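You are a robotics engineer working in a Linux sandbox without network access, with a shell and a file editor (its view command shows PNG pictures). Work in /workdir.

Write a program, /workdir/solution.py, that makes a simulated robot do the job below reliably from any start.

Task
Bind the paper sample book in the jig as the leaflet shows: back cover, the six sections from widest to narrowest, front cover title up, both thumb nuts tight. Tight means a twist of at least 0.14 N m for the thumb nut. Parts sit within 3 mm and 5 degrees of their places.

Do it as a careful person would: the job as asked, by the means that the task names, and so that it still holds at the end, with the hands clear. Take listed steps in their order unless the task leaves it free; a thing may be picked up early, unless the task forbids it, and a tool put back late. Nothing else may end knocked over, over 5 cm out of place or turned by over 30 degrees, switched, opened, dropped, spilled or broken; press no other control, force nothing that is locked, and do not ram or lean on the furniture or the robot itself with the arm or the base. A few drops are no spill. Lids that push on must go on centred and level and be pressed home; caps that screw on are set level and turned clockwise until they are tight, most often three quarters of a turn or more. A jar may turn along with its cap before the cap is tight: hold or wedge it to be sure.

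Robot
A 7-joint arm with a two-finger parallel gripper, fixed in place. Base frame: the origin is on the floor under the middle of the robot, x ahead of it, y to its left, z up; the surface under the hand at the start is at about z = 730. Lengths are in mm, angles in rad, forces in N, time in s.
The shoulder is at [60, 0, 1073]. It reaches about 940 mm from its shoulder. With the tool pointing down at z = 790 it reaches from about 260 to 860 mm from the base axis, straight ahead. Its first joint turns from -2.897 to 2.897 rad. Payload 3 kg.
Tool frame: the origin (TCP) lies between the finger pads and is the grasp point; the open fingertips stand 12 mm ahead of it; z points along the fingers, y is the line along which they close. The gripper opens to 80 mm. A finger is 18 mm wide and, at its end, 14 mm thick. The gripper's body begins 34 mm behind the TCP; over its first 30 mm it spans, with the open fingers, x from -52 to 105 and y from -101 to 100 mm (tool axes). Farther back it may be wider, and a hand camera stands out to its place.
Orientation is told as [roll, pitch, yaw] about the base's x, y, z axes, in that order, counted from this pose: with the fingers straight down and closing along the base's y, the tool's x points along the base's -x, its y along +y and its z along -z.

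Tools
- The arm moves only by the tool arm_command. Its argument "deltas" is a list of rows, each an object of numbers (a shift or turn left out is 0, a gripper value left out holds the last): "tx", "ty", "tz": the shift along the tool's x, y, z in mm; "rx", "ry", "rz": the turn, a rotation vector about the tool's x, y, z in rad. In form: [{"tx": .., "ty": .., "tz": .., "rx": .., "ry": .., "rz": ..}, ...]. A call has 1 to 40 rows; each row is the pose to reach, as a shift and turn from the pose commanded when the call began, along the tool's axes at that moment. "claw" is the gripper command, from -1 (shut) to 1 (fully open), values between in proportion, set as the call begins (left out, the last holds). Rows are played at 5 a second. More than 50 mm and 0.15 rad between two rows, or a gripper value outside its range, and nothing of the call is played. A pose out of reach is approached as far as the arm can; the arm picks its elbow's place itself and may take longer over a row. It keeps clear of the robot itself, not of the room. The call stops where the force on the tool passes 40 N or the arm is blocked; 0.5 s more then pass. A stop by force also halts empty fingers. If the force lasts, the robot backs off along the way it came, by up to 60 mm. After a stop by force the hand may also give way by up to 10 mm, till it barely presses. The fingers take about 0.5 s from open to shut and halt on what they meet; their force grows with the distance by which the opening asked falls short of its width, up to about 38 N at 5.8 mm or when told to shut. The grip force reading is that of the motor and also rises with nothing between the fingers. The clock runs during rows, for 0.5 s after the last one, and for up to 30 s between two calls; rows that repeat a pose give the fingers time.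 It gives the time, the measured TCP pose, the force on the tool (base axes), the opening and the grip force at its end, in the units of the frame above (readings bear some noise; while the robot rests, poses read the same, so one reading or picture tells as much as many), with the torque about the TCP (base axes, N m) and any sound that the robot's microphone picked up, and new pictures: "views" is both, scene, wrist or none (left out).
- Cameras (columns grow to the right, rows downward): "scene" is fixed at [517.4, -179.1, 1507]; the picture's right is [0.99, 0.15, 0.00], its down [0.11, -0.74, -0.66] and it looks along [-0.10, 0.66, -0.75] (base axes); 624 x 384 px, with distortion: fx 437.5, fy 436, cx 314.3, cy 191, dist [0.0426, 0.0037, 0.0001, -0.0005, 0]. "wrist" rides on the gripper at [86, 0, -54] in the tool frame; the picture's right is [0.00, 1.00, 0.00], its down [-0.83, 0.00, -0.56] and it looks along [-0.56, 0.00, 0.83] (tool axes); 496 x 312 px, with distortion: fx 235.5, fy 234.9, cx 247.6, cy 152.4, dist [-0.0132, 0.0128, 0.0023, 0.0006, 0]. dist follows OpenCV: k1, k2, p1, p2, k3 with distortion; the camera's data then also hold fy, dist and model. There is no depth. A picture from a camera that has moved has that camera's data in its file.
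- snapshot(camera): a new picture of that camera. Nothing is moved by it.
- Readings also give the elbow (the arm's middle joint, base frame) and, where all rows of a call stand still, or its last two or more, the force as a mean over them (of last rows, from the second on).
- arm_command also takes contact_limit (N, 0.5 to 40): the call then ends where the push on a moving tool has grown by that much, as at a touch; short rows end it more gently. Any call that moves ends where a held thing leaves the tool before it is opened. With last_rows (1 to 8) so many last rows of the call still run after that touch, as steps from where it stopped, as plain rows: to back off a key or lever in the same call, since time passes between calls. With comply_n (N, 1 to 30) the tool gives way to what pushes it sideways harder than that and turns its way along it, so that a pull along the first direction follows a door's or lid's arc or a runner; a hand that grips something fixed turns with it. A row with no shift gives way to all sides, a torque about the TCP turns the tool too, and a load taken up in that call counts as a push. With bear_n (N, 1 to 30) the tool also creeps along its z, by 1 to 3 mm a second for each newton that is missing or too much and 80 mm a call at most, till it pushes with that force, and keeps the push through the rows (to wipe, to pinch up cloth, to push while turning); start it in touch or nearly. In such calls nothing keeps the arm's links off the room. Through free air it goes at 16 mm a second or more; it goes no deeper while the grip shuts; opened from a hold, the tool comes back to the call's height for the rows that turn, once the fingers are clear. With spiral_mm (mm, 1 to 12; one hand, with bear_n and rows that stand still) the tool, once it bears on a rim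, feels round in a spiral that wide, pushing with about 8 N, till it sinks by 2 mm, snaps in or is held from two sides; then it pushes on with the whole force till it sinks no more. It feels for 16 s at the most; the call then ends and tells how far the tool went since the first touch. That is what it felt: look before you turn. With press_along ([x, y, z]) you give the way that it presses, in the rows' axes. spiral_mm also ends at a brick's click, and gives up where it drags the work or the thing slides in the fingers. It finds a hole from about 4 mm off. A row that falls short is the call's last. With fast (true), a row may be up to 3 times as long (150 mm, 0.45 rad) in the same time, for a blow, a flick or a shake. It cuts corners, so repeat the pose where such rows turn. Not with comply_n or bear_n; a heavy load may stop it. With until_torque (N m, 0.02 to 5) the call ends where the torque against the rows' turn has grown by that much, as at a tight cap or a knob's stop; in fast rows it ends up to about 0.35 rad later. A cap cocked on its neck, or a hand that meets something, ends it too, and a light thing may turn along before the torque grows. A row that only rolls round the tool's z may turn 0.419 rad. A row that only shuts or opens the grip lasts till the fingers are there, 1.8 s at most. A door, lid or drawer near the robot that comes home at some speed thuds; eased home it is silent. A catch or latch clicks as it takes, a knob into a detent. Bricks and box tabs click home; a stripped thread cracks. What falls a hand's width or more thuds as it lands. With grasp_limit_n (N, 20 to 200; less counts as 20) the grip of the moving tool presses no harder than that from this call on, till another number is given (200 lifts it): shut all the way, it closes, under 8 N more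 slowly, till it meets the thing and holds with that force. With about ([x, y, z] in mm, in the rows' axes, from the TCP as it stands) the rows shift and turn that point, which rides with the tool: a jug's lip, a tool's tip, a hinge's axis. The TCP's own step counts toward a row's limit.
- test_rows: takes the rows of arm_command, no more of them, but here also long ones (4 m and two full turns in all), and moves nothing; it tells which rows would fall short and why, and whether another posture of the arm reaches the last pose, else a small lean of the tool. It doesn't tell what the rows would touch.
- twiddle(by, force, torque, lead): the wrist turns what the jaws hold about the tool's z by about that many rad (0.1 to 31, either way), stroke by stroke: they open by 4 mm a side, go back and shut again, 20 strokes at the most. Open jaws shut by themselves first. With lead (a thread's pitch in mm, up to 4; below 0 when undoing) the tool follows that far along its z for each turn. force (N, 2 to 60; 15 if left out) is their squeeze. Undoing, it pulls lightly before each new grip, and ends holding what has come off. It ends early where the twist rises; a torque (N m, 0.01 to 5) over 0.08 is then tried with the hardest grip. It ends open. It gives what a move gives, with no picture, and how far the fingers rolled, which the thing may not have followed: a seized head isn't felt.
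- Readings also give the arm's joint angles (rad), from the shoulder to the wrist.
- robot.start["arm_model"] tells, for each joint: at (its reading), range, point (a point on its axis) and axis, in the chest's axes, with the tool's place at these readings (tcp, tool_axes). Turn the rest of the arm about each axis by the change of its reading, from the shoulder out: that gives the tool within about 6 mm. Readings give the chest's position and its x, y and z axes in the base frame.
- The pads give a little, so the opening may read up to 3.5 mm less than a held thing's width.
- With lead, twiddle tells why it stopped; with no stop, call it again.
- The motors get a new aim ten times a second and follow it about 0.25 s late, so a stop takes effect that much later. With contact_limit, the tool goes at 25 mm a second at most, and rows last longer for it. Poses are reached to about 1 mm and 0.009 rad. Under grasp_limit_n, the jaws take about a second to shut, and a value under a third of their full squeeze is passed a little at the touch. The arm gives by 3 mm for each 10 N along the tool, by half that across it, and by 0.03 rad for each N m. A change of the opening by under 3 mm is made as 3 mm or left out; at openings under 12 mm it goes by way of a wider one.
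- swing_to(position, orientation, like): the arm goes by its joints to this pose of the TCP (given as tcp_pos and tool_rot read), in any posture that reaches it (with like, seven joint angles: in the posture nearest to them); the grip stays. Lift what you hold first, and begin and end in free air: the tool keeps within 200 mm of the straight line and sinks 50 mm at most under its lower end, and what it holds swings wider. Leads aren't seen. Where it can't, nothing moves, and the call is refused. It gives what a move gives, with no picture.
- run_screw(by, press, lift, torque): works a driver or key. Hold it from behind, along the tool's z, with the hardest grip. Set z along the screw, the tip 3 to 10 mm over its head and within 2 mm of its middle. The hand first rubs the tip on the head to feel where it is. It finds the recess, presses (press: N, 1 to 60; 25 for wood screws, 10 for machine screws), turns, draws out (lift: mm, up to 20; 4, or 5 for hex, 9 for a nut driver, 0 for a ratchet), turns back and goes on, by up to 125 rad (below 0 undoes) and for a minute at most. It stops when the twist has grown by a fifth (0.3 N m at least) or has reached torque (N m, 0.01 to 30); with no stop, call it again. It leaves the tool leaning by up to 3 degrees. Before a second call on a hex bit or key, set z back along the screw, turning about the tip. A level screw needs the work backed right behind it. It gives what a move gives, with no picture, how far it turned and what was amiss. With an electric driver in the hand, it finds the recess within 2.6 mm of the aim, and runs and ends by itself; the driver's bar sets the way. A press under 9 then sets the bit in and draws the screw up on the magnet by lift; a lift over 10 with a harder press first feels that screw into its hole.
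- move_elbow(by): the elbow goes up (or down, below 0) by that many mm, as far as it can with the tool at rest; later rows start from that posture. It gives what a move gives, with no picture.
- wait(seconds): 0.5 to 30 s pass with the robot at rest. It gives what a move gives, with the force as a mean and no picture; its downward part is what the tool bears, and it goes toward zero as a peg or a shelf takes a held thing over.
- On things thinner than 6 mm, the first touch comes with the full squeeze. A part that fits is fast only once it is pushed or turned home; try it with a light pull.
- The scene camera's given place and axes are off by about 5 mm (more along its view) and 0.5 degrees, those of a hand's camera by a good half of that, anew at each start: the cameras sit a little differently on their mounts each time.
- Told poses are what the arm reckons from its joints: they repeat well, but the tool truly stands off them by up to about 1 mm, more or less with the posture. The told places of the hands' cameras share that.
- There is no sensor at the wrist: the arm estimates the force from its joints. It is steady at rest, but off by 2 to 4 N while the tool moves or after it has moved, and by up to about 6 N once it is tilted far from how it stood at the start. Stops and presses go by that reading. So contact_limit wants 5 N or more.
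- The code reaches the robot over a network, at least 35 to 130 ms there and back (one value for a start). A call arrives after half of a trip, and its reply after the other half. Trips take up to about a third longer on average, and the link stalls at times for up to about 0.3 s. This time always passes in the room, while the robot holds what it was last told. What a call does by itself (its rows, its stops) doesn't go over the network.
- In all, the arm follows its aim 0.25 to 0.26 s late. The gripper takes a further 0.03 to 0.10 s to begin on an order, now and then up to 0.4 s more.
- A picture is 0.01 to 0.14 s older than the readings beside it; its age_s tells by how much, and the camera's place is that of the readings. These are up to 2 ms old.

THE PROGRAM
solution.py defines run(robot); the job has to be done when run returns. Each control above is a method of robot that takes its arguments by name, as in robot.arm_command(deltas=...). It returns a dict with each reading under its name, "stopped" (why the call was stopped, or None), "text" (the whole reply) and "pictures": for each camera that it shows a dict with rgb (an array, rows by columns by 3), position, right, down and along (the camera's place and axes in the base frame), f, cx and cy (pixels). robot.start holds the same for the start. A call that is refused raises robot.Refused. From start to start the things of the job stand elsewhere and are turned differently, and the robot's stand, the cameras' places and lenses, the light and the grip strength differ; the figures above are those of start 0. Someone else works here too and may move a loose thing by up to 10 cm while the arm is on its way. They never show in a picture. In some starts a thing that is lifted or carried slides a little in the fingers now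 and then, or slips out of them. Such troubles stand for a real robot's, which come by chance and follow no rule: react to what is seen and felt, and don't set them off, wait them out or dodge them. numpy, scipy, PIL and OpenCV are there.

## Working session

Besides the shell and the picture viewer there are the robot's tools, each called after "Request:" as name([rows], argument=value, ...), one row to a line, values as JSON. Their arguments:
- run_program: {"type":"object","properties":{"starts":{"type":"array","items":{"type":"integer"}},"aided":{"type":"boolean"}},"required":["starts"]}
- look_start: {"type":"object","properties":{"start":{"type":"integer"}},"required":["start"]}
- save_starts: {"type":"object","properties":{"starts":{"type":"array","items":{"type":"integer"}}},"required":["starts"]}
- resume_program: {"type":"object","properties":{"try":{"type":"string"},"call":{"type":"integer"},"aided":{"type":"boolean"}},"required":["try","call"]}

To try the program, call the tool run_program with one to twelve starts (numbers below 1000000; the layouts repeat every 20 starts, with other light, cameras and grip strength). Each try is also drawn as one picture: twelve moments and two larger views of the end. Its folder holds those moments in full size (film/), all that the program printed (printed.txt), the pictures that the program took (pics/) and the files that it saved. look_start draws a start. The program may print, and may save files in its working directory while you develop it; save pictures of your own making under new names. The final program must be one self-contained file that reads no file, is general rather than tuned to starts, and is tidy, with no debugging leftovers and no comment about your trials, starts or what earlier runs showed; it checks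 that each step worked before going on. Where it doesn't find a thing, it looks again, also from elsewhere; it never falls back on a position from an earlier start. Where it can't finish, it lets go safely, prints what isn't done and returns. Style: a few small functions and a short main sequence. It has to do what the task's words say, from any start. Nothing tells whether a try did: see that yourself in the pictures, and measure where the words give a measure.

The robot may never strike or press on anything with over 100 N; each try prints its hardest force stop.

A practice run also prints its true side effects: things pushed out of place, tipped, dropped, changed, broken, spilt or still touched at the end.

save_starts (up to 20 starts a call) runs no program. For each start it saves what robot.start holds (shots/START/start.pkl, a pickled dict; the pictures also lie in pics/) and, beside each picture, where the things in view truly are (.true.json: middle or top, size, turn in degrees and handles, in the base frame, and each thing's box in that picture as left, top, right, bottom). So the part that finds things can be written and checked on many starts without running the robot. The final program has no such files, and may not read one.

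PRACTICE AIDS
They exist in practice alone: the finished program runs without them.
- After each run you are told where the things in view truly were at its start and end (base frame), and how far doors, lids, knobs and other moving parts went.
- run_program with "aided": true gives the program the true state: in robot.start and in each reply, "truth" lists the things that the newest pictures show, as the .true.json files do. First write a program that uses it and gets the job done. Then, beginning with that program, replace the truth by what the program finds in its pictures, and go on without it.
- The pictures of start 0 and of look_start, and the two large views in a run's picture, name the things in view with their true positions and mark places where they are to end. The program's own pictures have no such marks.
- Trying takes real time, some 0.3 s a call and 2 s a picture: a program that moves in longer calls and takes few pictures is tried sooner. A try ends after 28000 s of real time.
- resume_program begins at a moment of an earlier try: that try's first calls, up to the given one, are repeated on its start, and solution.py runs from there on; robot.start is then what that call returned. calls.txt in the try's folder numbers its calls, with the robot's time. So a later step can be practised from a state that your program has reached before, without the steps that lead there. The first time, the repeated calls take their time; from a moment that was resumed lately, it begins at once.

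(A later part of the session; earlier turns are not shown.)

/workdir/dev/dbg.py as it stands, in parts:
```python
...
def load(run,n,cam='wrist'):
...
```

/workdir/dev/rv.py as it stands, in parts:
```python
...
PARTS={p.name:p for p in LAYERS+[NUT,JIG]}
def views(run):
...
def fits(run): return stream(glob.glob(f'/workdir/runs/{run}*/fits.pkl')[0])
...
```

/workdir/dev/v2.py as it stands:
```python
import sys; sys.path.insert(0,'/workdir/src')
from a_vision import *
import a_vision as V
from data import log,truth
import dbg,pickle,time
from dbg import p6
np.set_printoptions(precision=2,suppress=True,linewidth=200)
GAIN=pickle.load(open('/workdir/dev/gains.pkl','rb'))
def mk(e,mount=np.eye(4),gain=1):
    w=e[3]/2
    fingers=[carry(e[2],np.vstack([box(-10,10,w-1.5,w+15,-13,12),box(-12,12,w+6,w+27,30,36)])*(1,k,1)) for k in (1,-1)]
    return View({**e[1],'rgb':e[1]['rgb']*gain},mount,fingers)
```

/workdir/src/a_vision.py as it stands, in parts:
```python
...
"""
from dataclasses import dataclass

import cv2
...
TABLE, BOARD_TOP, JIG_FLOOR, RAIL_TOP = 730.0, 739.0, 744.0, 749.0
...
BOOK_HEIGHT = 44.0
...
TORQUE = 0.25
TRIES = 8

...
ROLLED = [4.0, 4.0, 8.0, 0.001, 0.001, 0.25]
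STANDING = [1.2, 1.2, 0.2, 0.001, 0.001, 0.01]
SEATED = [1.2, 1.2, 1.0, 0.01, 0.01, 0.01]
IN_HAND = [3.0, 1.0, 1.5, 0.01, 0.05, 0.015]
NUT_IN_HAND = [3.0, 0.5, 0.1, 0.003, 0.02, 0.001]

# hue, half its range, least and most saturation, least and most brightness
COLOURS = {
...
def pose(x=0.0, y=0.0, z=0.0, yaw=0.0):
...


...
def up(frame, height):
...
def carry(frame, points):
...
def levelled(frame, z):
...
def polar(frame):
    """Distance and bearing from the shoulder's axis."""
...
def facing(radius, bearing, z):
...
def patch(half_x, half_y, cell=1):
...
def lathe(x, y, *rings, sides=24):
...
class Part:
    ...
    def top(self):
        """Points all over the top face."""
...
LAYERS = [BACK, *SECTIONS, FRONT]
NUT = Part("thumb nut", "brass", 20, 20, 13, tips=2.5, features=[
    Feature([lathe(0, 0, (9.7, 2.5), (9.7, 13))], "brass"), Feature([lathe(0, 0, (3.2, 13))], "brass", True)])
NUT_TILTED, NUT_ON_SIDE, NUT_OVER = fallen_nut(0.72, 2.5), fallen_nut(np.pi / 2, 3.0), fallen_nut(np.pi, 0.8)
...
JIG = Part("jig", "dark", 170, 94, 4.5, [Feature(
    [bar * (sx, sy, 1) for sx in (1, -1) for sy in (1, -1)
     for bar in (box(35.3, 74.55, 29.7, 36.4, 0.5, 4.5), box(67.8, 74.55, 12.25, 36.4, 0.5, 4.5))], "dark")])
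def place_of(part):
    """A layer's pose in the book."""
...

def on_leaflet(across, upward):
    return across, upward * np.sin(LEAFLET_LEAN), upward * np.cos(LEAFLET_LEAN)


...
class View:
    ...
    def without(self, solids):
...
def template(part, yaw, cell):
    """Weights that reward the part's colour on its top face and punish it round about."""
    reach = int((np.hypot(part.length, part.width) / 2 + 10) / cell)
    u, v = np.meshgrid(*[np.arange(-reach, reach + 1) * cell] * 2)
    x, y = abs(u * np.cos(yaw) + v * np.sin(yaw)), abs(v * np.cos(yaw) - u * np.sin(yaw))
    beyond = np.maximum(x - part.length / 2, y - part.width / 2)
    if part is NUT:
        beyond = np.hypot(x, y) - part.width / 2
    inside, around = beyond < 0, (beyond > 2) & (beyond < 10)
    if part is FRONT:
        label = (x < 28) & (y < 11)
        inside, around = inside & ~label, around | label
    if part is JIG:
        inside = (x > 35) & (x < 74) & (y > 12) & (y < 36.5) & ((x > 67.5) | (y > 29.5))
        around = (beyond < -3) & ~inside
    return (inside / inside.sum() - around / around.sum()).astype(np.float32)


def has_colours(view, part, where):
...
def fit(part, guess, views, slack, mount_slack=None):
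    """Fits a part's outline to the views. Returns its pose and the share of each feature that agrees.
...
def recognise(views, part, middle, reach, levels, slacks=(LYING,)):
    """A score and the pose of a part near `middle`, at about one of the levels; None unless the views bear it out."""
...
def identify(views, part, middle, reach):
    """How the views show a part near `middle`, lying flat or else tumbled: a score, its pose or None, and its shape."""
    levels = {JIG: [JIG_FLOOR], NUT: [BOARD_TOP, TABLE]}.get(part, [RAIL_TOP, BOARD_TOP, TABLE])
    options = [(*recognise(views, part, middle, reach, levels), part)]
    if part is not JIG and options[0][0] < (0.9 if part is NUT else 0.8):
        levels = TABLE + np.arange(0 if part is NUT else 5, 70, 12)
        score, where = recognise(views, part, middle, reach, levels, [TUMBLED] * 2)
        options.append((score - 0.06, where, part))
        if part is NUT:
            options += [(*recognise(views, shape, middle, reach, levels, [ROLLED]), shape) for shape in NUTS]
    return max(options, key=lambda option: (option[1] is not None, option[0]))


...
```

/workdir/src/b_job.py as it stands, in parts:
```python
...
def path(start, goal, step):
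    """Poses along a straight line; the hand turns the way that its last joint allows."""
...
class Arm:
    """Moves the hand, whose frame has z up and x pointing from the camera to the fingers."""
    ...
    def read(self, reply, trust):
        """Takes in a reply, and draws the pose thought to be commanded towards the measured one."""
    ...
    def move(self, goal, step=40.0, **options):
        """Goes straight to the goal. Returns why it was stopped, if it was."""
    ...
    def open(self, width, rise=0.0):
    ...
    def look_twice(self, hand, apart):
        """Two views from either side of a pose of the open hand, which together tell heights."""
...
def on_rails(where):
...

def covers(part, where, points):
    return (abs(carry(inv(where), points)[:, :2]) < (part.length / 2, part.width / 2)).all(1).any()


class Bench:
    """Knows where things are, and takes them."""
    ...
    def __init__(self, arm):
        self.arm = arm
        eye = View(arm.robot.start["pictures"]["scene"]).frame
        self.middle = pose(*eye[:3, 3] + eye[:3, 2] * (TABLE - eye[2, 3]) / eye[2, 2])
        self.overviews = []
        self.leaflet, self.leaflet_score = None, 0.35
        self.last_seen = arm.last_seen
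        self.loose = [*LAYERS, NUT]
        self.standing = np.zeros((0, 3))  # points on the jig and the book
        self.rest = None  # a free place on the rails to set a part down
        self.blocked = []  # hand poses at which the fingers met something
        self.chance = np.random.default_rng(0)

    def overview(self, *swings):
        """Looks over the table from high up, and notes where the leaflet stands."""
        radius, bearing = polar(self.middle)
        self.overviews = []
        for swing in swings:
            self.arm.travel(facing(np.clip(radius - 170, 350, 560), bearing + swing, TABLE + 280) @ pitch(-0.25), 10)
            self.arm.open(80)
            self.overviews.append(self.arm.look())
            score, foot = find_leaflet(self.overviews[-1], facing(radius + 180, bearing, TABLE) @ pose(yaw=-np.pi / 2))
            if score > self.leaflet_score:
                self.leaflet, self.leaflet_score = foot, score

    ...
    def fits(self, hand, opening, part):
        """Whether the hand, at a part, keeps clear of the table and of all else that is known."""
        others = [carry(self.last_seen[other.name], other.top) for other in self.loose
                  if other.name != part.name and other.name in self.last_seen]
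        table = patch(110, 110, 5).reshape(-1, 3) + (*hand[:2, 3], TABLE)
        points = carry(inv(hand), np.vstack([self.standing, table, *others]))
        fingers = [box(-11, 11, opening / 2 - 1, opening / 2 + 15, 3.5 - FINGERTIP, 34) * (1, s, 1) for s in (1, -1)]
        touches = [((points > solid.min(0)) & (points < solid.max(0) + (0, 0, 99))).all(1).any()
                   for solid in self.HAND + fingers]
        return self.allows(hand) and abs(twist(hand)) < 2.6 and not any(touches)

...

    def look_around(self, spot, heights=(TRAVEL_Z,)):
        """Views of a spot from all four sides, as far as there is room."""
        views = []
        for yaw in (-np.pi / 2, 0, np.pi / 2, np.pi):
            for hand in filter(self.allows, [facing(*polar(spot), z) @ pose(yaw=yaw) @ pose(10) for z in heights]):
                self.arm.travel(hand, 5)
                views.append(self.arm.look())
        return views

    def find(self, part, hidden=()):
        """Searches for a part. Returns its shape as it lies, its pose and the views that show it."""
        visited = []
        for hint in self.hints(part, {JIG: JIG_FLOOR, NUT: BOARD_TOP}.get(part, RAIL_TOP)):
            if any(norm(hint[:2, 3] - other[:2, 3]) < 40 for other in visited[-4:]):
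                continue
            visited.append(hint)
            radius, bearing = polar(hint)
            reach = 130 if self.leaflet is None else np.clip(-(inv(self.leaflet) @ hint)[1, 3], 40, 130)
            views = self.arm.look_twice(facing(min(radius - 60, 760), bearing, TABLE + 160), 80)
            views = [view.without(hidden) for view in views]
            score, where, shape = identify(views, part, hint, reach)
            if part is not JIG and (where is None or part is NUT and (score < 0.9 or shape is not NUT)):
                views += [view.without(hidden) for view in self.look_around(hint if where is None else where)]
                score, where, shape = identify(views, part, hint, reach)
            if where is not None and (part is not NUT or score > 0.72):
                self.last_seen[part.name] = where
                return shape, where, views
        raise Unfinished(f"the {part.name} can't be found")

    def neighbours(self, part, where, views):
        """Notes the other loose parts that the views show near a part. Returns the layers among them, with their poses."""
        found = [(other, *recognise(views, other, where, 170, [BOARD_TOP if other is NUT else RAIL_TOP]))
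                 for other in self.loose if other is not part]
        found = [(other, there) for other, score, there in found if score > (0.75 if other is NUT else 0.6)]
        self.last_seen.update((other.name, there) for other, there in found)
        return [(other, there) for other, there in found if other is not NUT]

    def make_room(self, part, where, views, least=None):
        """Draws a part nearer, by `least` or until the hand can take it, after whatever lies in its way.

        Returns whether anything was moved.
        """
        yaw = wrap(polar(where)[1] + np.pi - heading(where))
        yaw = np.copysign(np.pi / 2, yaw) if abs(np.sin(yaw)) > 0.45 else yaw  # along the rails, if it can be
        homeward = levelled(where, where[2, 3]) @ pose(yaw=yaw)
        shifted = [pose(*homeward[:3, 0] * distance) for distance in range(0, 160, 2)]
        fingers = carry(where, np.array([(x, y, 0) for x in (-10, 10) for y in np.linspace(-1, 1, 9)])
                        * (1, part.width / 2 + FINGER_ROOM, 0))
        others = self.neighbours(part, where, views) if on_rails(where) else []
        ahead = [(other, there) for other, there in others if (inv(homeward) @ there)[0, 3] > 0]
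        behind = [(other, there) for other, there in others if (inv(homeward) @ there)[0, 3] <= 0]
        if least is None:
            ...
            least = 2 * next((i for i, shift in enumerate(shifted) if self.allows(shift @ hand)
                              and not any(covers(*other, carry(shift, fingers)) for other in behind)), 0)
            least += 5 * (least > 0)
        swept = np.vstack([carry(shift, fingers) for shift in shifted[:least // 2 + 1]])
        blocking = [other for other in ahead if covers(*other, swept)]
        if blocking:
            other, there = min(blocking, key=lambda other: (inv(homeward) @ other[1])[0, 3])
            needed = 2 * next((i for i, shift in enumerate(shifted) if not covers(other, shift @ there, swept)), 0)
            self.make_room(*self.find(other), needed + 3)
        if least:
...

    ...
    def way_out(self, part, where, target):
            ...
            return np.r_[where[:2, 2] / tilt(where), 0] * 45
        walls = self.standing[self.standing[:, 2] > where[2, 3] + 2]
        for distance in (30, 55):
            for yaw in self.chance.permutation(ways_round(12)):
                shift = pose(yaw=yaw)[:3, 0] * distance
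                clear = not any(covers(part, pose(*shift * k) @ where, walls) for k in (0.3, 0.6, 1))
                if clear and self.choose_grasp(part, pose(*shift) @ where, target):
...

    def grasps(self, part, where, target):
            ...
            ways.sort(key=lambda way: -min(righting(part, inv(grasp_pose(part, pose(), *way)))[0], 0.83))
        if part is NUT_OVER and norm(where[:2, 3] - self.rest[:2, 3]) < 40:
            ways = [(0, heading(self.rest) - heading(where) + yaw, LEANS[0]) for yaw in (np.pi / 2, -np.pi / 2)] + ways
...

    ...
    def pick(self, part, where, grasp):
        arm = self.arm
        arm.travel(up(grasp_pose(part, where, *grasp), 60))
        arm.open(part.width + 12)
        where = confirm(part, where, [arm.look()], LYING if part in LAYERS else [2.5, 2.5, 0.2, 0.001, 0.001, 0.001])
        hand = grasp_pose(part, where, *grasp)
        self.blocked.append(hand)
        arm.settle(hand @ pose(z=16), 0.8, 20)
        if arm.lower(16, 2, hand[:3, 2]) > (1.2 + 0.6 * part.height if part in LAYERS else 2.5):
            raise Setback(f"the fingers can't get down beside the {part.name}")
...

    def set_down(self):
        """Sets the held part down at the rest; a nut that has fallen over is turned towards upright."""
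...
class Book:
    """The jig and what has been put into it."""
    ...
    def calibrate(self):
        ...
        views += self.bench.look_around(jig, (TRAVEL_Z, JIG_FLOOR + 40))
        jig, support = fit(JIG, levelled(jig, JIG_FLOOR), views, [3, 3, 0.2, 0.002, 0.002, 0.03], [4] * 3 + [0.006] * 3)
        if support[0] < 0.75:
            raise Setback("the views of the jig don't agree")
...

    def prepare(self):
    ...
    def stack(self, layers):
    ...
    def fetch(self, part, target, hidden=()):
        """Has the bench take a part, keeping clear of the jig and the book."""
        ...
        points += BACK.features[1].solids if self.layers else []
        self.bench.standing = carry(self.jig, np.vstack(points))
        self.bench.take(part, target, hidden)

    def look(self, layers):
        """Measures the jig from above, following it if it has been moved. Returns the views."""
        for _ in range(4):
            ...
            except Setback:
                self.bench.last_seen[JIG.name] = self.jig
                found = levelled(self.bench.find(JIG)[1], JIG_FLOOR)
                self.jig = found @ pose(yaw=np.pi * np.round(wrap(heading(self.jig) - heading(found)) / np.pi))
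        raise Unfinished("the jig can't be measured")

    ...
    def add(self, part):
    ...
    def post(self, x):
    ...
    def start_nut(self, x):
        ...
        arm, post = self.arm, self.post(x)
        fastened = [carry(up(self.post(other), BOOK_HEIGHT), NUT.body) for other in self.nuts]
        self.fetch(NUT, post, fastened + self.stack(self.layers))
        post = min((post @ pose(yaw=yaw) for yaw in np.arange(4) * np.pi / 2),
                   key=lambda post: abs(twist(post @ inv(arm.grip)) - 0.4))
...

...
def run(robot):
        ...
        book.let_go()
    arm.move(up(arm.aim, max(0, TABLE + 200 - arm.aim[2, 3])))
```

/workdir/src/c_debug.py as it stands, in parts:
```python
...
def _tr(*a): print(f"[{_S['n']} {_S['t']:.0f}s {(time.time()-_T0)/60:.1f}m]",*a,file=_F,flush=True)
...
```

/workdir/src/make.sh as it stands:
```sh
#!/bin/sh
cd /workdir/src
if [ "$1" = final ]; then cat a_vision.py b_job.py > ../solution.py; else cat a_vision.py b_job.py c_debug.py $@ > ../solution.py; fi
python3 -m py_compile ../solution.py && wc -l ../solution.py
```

```bash
cd /workdir; python3 - <<'E'
import json,glob,numpy as np
np.set_printoptions(precision=1,suppress=True,linewidth=200)
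for s in range(20):
    d=json.load(open(f'/workdir/shots/{s}/pics/000_scene.true.json'))
    d=d if isinstance(d,list) else d['things']
    jig=[t for t in d if 'jig' in t['name']][0]
    for b in [t for t in d if 'board' in t['name']]:
        a=np.radians(b['yaw']); R=np.array([[np.cos(a),np.sin(a)],[-np.sin(a),np.cos(a)]])
        on=[(t['name'].split()[0][:3],*(R@(np.array(t['centre'][:2])-b['centre'][:2])).round(),round((t['yaw']-b['yaw']+90)%180-90)) for t in d if t is not b and abs(R@(np.array(t['centre'][:2])-b['centre'][:2]))[0]<95 and abs(R@(np.array(t['centre'][:2])-b['centre'][:2]))[1]<150]
        print(s,b['name'][:5],b['size'][:2],'jig at',(R@(np.array(jig['centre'][:2])-b['centre'][:2])).round(),' '.join(f'{n}({x:.0f},{y:.0f},{w})' for n,x,y,w in sorted(on,key=lambda o:o[2])))
    print('   others',[t['name'] for t in d if not any(k in t['name'] for k in ('jig','board','cover','section','nut'))])
E
```

```text
0 left  [190.0, 300.0] jig at [233.  11.] bac(-20,-116,0) yel(-20,-31,0) thu(76,-20,0) red(-21,43,0) gre(-20,119,0)
   others []
1 left  [190.0, 300.0] jig at [214.  52.] bac(-21,-116,0) yel(-20,-31,0) thu(76,-20,0) red(-20,43,0) gre(-20,119,0)
   others []
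2 right [190.0, 300.0] jig at [-240.   -5.] ora(20,-112,0) fro(21,-42,0) thu(-76,-20,0) blu(20,34,0) pin(21,114,0)
   others []
3 left  [190.0, 300.0] jig at [254. -54.] bac(-21,-116,0) yel(-21,-31,0) thu(76,-21,0) red(-20,43,0) gre(-20,119,0)
   others []
4 right [190.0, 300.0] jig at [-228.  -16.] ora(20,-112,0) fro(20,-42,0) thu(-76,-20,0) blu(20,34,0) pin(20,114,0)
   others []
5 left  [190.0, 300.0] jig at [215.  17.] bac(-20,-116,0) yel(-21,-31,0) thu(75,-20,0) red(-21,43,0) gre(-21,119,0)
   others []
6 right [190.0, 300.0] jig at [-228.  -53.] ora(21,-111,0) fro(20,-42,0) thu(-76,-21,0) blu(20,34,0) pin(20,114,0)
   others []
7 left  [190.0, 300.0] jig at [227. -38.] bac(-20,-116,0) yel(-20,-31,0) thu(76,-19,0) red(-21,43,0) gre(-22,119,0)
7 right [190.0, 300.0] jig at [-221.  -20.] ora(19,-112,0) fro(19,-42,0) thu(-77,-20,0) blu(20,35,0) pin(20,114,0)
   others []
8 right [190.0, 300.0] jig at [-268.   71.] ora(19,-112,0) fro(20,-43,0) thu(-76,-20,0) blu(21,33,0) pin(20,114,0)
   others []
   others []
10 right [190.0, 300.0] jig at [-261.  -34.] ora(20,-112,0) fro(20,-42,0) thu(-76,-19,0) blu(21,34,0) pin(21,114,0)
   others []
11 right [190.0, 300.0] jig at [-269.  -35.] ora(20,-111,0) fro(20,-42,0) thu(-76,-20,0) blu(20,34,0) pin(19,115,0)
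   others []
12 right [190.0, 300.0] jig at [-220.   11.] ora(19,-113,0) fro(20,-42,0) thu(-76,-20,0) blu(21,34,0) pin(21,114,0)
   others []
13 right [190.0, 300.0] jig at [-254.   51.] ora(20,-112,0) fro(20,-42,0) thu(-77,-21,0) blu(20,33,0) pin(19,114,0)
   others []
14 left  [190.0, 300.0] jig at [217.  -9.] bac(-20,-116,0) yel(-20,-31,0) thu(76,-20,0) red(-20,42,0) gre(-20,119,0)
   others []
   others []
16 left  [190.0, 300.0] jig at [215. -20.] bac(-20,-116,0) yel(-20,-32,0) thu(76,-20,0) red(-20,43,0) gre(-19,119,0)
   others []
17 right [190.0, 300.0] jig at [-226.  -82.] ora(21,-112,0) fro(20,-42,0) thu(-75,-20,0) blu(21,34,0) pin(20,114,0)
17 left  [190.0, 300.0] jig at [204.  -9.] bac(-20,-116,0) yel(-20,-31,0) thu(75,-20,0) red(-20,43,0) gre(-19,119,0)
   others ['sample book leaflet']
18 right [190.0, 300.0] jig at [-245.   -9.] ora(20,-112,0) fro(21,-42,0) thu(-76,-33,25) blu(20,34,0) pin(21,114,0)
   others []
   others []
```

```bash
cd /workdir/src; cp a_vision.py old/a_016.py; cp b_job.py old/b_016.py; python3 - <<'E'
import re
a=open('a_vision.py').read(); b=open('b_job.py').read()
def sub(s,old,new):
    assert s.count(old)==1,(s.count(old),old)
    return s.replace(old,new)
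a=sub(a,"TRIES = 8","TRIES = 12")
a=sub(a,"STANDING = [","UNCALIBRATED = [3.0, 3.0, 5.0, 0.01, 0.01, 0.03]\nSTANDING = [")
a=sub(a,"NUT_IN_HAND = [3.0, 0.5, 0.1, 0.003, 0.02, 0.001]\n","NUT_IN_HAND = [3.0, 0.5, 0.1, 0.003, 0.02, 0.001]\nCAMERA_SEAT = [3.0, 3.0, 6.0, 0.006, 0.006, 0.006]\n")
a=sub(a,'''    levels = {JIG: [JIG_FLOOR], NUT: [BOARD_TOP, TABLE]}.get(part, [RAIL_TOP, BOARD_TOP, TABLE])
    options = [(*recognise(views, part, middle, reach, levels), part)]
    if part is not JIG and options[0][0] < (0.9 if part is NUT else 0.8):
''','''    if part is JIG:
        return *recognise(views, part, middle, reach, [JIG_FLOOR], [UNCALIBRATED] * 2), part
    levels = [BOARD_TOP, TABLE] if part is NUT else [RAIL_TOP, BOARD_TOP, TABLE]
    options = [(*recognise(views, part, middle, reach, levels), part)]
    if options[0][0] < (0.9 if part is NUT else 0.8):
''')
a=sub(a,'''def on_leaflet(''','''def board_under(layer, jig):
    """Points on the rails that a layer lies on, and on that stretch of their board, which is wider towards the jig."""
    wider = np.copysign(20, (inv(layer) @ jig)[0, 3])
    tops = [patch(95, 40, 5) + (wider, 0, BOARD_TOP - RAIL_TOP), *(patch(4, 40, 4) + (x, 0, 0) for x in (-52, 52))]
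    return carry(levelled(layer, RAIL_TOP), np.vstack([top.reshape(-1, 3) for top in tops]))


def on_leaflet(''')
b=sub(b,'''        self.standing = np.zeros((0, 3))  # points on the jig and the book
''','''        self.fastened = []  # poses of the nuts that are to stay on their posts
        self.standing = {}  # points on the jig with the book, and on the board under each layer
''')
b=sub(b,'''    def overview(self, *swings):''','''    def note(self, part, where):
        self.last_seen[part.name] = where
        if part in LAYERS and on_rails(where):
            self.standing.setdefault(part, board_under(where, self.middle))

    def overview(self, *swings):''')
b=sub(b,"np.vstack([self.standing, table, *others])","np.vstack([*self.standing.values(), table, *others])")
b=sub(b,'''            if where is not None and (part is not NUT or score > 0.72):
                self.last_seen[part.name] = where
''','''            if where is not None and (part is not NUT or score > 0.72 and not near(where, self.fastened, 16)):
                self.note(part, where)
''')
b=sub(b,'''            if any(norm(hint[:2, 3] - other[:2, 3]) < 40 for other in visited[-4:]):
''','''            if near(hint, visited[-4:], 40):
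''')
b=sub(b,'''def covers(part, where, points):''','''def near(frame, others, distance):
    return any(norm(frame[:2, 3] - other[:2, 3]) < distance for other in others)


def covers(part, where, points):
    """Which of the points lie over or under a part."""''')
b=sub(b,"(part.length / 2, part.width / 2)).all(1).any()","(part.length / 2, part.width / 2)).all(1)")
b=sub(b,'''        self.last_seen.update((other.name, there) for other, there in found)
        return [(other, there) for other, there in found if other is not NUT]
''','''        for other, there in found:
            self.note(other, there)
        return [(other, there) for other, there in found if other is not NUT and on_rails(where)]
''')
b=sub(b,'''"""Notes the other loose parts that the views show near a part. Returns the layers among them, with their poses."""''','''"""Notes the other loose parts near a part. Returns the layers that share the rails with it, and their poses."""''')
b=sub(b,"others = self.neighbours(part, where, views) if on_rails(where) else []","others = self.neighbours(part, where, views)")
b=sub(b,"not any(covers(*other, carry(shift, fingers)) for other in behind)), 0)","not any(covers(*other, carry(shift, fingers)).any() for other in behind)), 0)")
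b=sub(b,"if covers(*other, swept)]","if covers(*other, swept).any()]")
b=sub(b,'''            needed = 2 * next((i for i, shift in enumerate(shifted) if not covers(other, shift @ there, swept)), 0)
''','''            needed = 2 * np.argmin([covers(other, shift @ there, swept).any() for shift in shifted])
''')
b=sub(b,'''        walls = self.standing[self.standing[:, 2] > where[2, 3] + 2]
        for distance in (30, 55):
''','''        walls = np.vstack([*self.standing.values()])
        walls = walls[(walls[:, 2] > where[2, 3] + 2) & ~covers(part, where, walls)]
        for distance in (30, 55, 80):
''')
b=sub(b,"not any(covers(part, pose(*shift * k) @ where, walls) for k in (0.3, 0.6, 1))","not any(covers(part, pose(*shift * k) @ where, walls).any() for k in (0.25, 0.5, 0.75, 1))")
b=sub(b,"if part is NUT_OVER and norm(where[:2, 3] - self.rest[:2, 3]) < 40:","if part is NUT_OVER and near(where, [self.rest], 40):")
b=sub(b,"self.bench.standing = carry(self.jig, np.vstack(points))","self.bench.standing[JIG] = carry(self.jig, np.vstack(points))")
b=sub(b,'''        jig, support = fit(JIG, levelled(jig, JIG_FLOOR), views, [3, 3, 0.2, 0.002, 0.002, 0.03], [4] * 3 + [0.006] * 3)
''','''        for _ in range(2):
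            jig, support = fit(JIG, levelled(jig, JIG_FLOOR), views, [3, 3, 0.2, 0.002, 0.002, 0.03], CAMERA_SEAT)
''')
b=sub(b,'''        fastened = [carry(up(self.post(other), BOOK_HEIGHT), NUT.body) for other in self.nuts]
        self.fetch(NUT, post, fastened + self.stack(self.layers))
''','''        self.bench.fastened = [up(self.post(other), BOOK_HEIGHT) for other in self.nuts]
        hidden = [carry(nut, lathe(0, 0, (12, 0), (12, 19))) for nut in self.bench.fastened]
        self.fetch(NUT, post, hidden + self.stack(self.layers))
''')
b=sub(b,'''        arm = self.arm
        try:
            if arm.held:
                return self.bench.set_down()
        except Setback as setback:
            print(f"Setback: {setback}")
        arm.open(min(80, max(arm.opening + 8, 20)))
''','''        arm = self.arm
        with suppress(Setback):
            if arm.held:
                return self.bench.set_down()
        with suppress(Setback):
            arm.open(min(80, max(arm.opening + 8, 20)))
''')
b=sub(b,'''    arm.move(up(arm.aim, max(0, TABLE + 200 - arm.aim[2, 3])))''','''    with suppress(Setback):
        arm.move(up(arm.aim, max(0, TABLE + 200 - arm.aim[2, 3])))''')
a=sub(a,"from dataclasses import dataclass\n","from contextlib import suppress\nfrom dataclasses import dataclass\n")
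open('a_vision.py','w').write(a); open('b_job.py','w').write(b)
E
grep -n "covers(" b_job.py; find ../runs -name views.pkl | xargs ls -la; python3 --version
```

```text
154:def covers(part, where, points):
281:                              and not any(covers(*other, carry(shift, fingers)).any() for other in behind)), 0)
284:        blocking = [other for other in ahead if covers(*other, swept).any()]
287:            needed = 2 * np.argmin([covers(other, shift @ there, swept).any() for shift in shifted])
321:        walls = walls[(walls[:, 2] > where[2, 3] + 2) & ~covers(part, where, walls)]
325:                clear = not any(covers(part, pose(*shift * k) @ where, walls).any() for k in (0.25, 0.5, 0.75, 1))
-rw-r--r-- 1 agent agent 10700198 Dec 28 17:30 ../runs/010_start7/views.pkl
-rw-r--r-- 1 agent agent 30370165 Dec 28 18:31 ../runs/012_start2/views.pkl
-rw-r--r-- 1 agent agent 20555952 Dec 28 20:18 ../runs/013_start33/views.pkl
-rw-r--r-- 1 agent agent 28969413 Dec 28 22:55 ../runs/014_start37/views.pkl
-rw-r--r-- 1 agent agent 25696911 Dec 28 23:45 ../runs/015_start49/views.pkl
-rw-r--r-- 1 agent agent 13075933 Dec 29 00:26 ../runs/016_start47/views.pkl
Python 3.13.15
```

```bash
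cd /workdir/dev; cat > /tmp/j2.py <<'E'
import sys; sys.path.insert(0,'/workdir/dev')
from rv import *
vs=views('016_start47')
for a,b in ((4,6),(14,16),(18,20),(8,10)):
    s,w,_=identify([vs[a],vs[b]],JIG,pose(495,537),130); print(a,b,round(s,2),w is not None and p6(w))
for run in ('012_start2','014_start37','015_start49'):
    vs=views(run); seen=set()
    for ns,name,guess,w,sup,hid in fits(run):
        if name=='jig' and len(ns)==2 and len(hid) not in seen and all(n in vs for n in ns):
            seen.add(len(hid))
            s,f,_=identify([vs[n] for n in ns],JIG,w@pose(40,30),130)
            print(run,ns,'layers',len(hid)-2,round(s,2),f is not None and (f[:3,3]-w[:3,3]))
E
python3 /tmp/j2.py
```

```text
4 6 0.99 [494.92 540.76 736.16 r0.14 p0.23 y135.26]
14 16 0.94 [494.89 540.65 734.95 r0.23 p0.12 y135.31]
18 20 0.99 [494.75 539.55 735.83 r0.35 p-0.13 y135.21]
8 10 0.98 [494.89 539.51 735.81 r0.39 p0.15 y135.13]Traceback (most recent call last):
  File "/tmp/j2.py", line 9, in <module>
    if name=='jig' and len(ns)==2 and len(hid) not in seen and all(n in vs for n in ns):
                       ~~~^^^^
TypeError: object of type 'int' has no len()
```

```bash
cd /workdir/dev; sed -i "s/if name=='jig' and len(ns)==2/if name=='jig' and isinstance(ns,list) and len(ns)==2/" /tmp/j2.py; python3 /tmp/j2.py | tail -n +5; python3 - <<'E'
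import sys; sys.path.insert(0,'/workdir/dev')
from rv import *
for run in ('012_start2','014_start37','015_start49'):
    vs=views(run); print(run,len(vs),list(vs)[-5:]); print([(f[0],len(f[5])) for f in fits(run) if f[1]=='jig'][-12:])
E
```

```text
014_start37 [57, 59] layers 1 0.87 [ 0.01 -0.    0.16]
015_start49 [67, 69] layers 1 0.88 [-0.09  0.12  0.51]
015_start49 [94, 96] layers 2 0.75 False
015_start49 [133, 135] layers 3 0.75 False
015_start49 [162, 164] layers 4 0.75 False
012_start2 65 [284, 286, 288, 290, 292]
[(169, 8), (171, 8), (181, 6), (194, 9), (201, 9), (207, 9), (217, 7), (247, 10), (254, 10), (259, 10), (264, 10), (274, 8)]
014_start37 62 [238, 241, 244, 253, 256]
[([4, 6, 8, 11, 14, 17, 20, 24, 27, 31], 2), ([57, 59], 3), ([75, 79], 3), ([96, 99], 3), ([133, 137], 3), ([174, 177], 3), ([195, 198], 3), ([232, 235], 3), ([253, 256], 3)]
015_start49 55 [168, 172, 181, 183, 187]
[([83], 6), ([85], 6), ([94, 96], 4), ([110], 7), ([112], 7), ([117], 7), ([122], 7), ([124], 7), ([133, 135], 5), ([150], 9), ([153], 9), ([162, 164], 6)]
```

```bash
cd /workdir/runs; grep -H "TRUE binding jig" */trace.txt | cut -c1-140; grep -H "TRUE.*board" */trace.txt | cut -c1-140 | head -20
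```

```text
013_start25/trace.txt:[78 107s 5.8m]     TRUE binding jig (390.0, 526.0, 739.0) -31.0 0
013_start28/trace.txt:[11 12s 0.5m]     TRUE binding jig (448.0, 528.0, 739.0) -42.0 0
013_start28/trace.txt:[14 16s 0.7m]     TRUE binding jig (455.0, 545.0, 739.0) -42.0 0
013_start28/trace.txt:[103 150s 7.6m]     TRUE binding jig (452.0, 543.0, 739.0) -42.0 0
013_start33/trace.txt:[76 111s 5.2m]     TRUE binding jig (374.0, 543.0, 739.0) 40.0 0
013_start35/trace.txt:[126 179s 9.0m]     TRUE binding jig (385.0, 549.0, 739.0) -160.0 0
016_start42/trace.txt:[915 1525s 82.3m]     TRUE binding jig (458.0, 586.0, 739.0) -56.0 0
016_start57/trace.txt:[694 1178s 63.9m]     TRUE binding jig (361.0, 459.0, 739.0) -152.0 0
016_start57/trace.txt:[748 1322s 73.1m]     TRUE binding jig (358.0, 462.0, 739.0) -151.0 0
016_start57/trace.txt:[765 1350s 75.3m]     TRUE binding jig (334.0, 456.0, 739.0) -147.0 0
016_start57/trace.txt:[808 1446s 82.3m]     TRUE binding jig (319.0, 474.0, 739.0) -138.0 0
012_start1/trace.txt:[493 680s 43.9m]     TRUE right paper board (551.0, 379.0, 739.0) -49.0 0
013_start35/trace.txt:[126 179s 9.0m]     TRUE left paper board (232.0, 686.0, 739.0) -60.0 0
014_start37/trace.txt:[218 330s 16.0m]     TRUE left paper board (225.0, 589.0, 739.0) -44.0 0
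015_start44/trace.txt:[429 648s 32.5m]     TRUE left paper board (156.0, 741.0, 739.0) -43.0 0
016_start42/trace.txt:[737 1153s 58.3m]     TRUE left paper board (335.0, 708.0, 739.0) -54.0 0
016_start42/trace.txt:[915 1525s 82.3m]     TRUE left paper board (329.0, 717.0, 739.0) -54.0 0
016_start57/trace.txt:[382 531s 24.5m]     TRUE right paper board (543.0, 273.0, 739.0) -63.0 0
016_start58/trace.txt:[357 481s 22.6m]     TRUE right paper board (466.0, 388.0, 739.0) -48.0 0
016_start58/trace.txt:[373 507s 23.4m]     TRUE right paper board (469.0, 384.0, 739.0) -46.0 0
016_start58/trace.txt:[649 868s 38.8m]     TRUE left paper board (157.0, 749.0, 739.0) -47.0 0
016_start58/trace.txt:[722 972s 43.8m]     TRUE left paper board (156.0, 751.0, 739.0) -47.0 0
```

```bash
cd /workdir/dev; cat > /tmp/j3.py <<'E'
import sys; sys.path.insert(0,'/workdir/dev')
from rv import *
for run in ('015_start49','014_start37'):
    vs=views(run); F=fits(run)
    for i,(ns,name,guess,w,sup,hid) in enumerate(F):
        if name=='jig' and isinstance(ns,list) and len(ns)==2 and all(n in vs for n in ns):
            part=PARTS[F[i+1][1]]; place=place_of(part)
            s,f=recognise([vs[n] for n in ns],part,w@pose(40,30),130,[JIG_FLOOR+place[2,3]])
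            print(run,ns,part.name,F[i+1][4],round(s,2),f is not None and p6(inv(w)@f@inv(place)))
E
python3 /tmp/j3.py
```

```text
015_start49 [67, 69] back cover [0.84 0.81] 0.82 [0.56 0.18 -0.05 r-0.03 p-0.03 y0.09]
015_start49 [94, 96] blue section [0.97 0.74] 0.86 [0.15 0.02 0.24 r0.11 p0.02 y0.12]
015_start49 [133, 135] orange section [0.95 0.79] 0.6 False
015_start49 [162, 164] front cover [0.8  0.71 0.98] 0.6 False
014_start37 [57, 59] back cover [0.37 0.04] 0.6 False
014_start37 [75, 79] back cover [0.33 0.03] 0.6 False
014_start37 [96, 99] back cover [0.4  0.06] 0.6 False
014_start37 [133, 137] back cover [0.44 0.05] 0.6 False
014_start37 [174, 177] back cover [0.44 0.04] 0.6 False
014_start37 [195, 198] back cover [0.32 0.02] 0.6 False
014_start37 [232, 235] back cover [0.38 0.05] 0.6 False
014_start37 [253, 256] back cover [0.38 0.06] 0.6 False
```

```bash
cd /workdir/src; python3 - <<'E'
b=open('b_job.py').read()
def sub(s,old,new):
    assert s.count(old)==1,(s.count(old),old)
    return s.replace(old,new)
b=sub(b,'''                self.bench.last_seen[JIG.name] = self.jig
                found = levelled(self.bench.find(JIG)[1], JIG_FLOOR)
''','''                found = levelled(self.search(layers), JIG_FLOOR)
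''')
b=sub(b,'''    def look(self, layers):
''','''    def search(self, layers):
        """The pose of a jig that has been moved. Once it holds layers, the top one shows that best."""
        views = self.bench.look_at(self.jig)
        for layer in layers[::-1][:2]:
            _, where = recognise(views, layer, self.jig, 130, [JIG_FLOOR + place_of(layer)[2, 3]])
            if where is not None:
                return where @ inv(place_of(layer))
        self.bench.last_seen[JIG.name] = self.jig
        return self.bench.find(JIG)[1]

    def look(self, layers):
''')
b=sub(b,'''            radius, bearing = polar(hint)
            reach = 130''','''            reach = 130''')
b=sub(b,'''            views = self.arm.look_twice(facing(min(radius - 60, 760), bearing, TABLE + 160), 80)
            views = [view.without(hidden) for view in views]
''','''            views = [view.without(hidden) for view in self.look_at(hint)]
''')
b=sub(b,'''    def look_around(self, spot''','''    def look_at(self, spot):
        radius, bearing = polar(spot)
        return self.arm.look_twice(facing(min(radius - 60, 760), bearing, TABLE + 160), 80)

    def look_around(self, spot''')
open('b_job.py','w').write(b)
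E
cat > survey.py <<'E'
def _survey(robot):
    arm=Arm(robot); bench=Bench(arm); book=Book(arm,bench)
    book.prepare(); out=[]
    global identify
    _id=identify; sc=[]
    def identify(*a):
        r=_id(*a); sc.append(r[0]); return r
    for p in LAYERS+[NUT,NUT]:
        sc.clear(); shape,w,views=bench.find(p)
        if p is NUT: bench.fastened=[w]; bench.last_seen.pop(NUT.name)
        else: bench.neighbours(p,w,views)
        T=[t for t in _S['truth'] if t['name'].startswith(p.name.split()[0])]
        e=min([norm(w[:2,3]-t['centre'][:2]) for t in T]+[99])
        out.append(f"{p.name[:3]} {len(sc)}x{sc[-1]:.2f}"+(f" ERR{e:.1f}" if e>2 else '')+(f" z{w[2,3]:.0f}" if abs(w[2,3]-(739 if p is NUT else 749))>1.5 else ''))
    _tr('RESULT',p6(arm.mount)[:18],' '.join(out))
def _run(robot):
    try: _survey(robot)
    except (Unfinished,Setback) as e: _tr('RESULT Stopped',e)
E
./make.sh survey.py
```

```text
1253 ../solution.py
```

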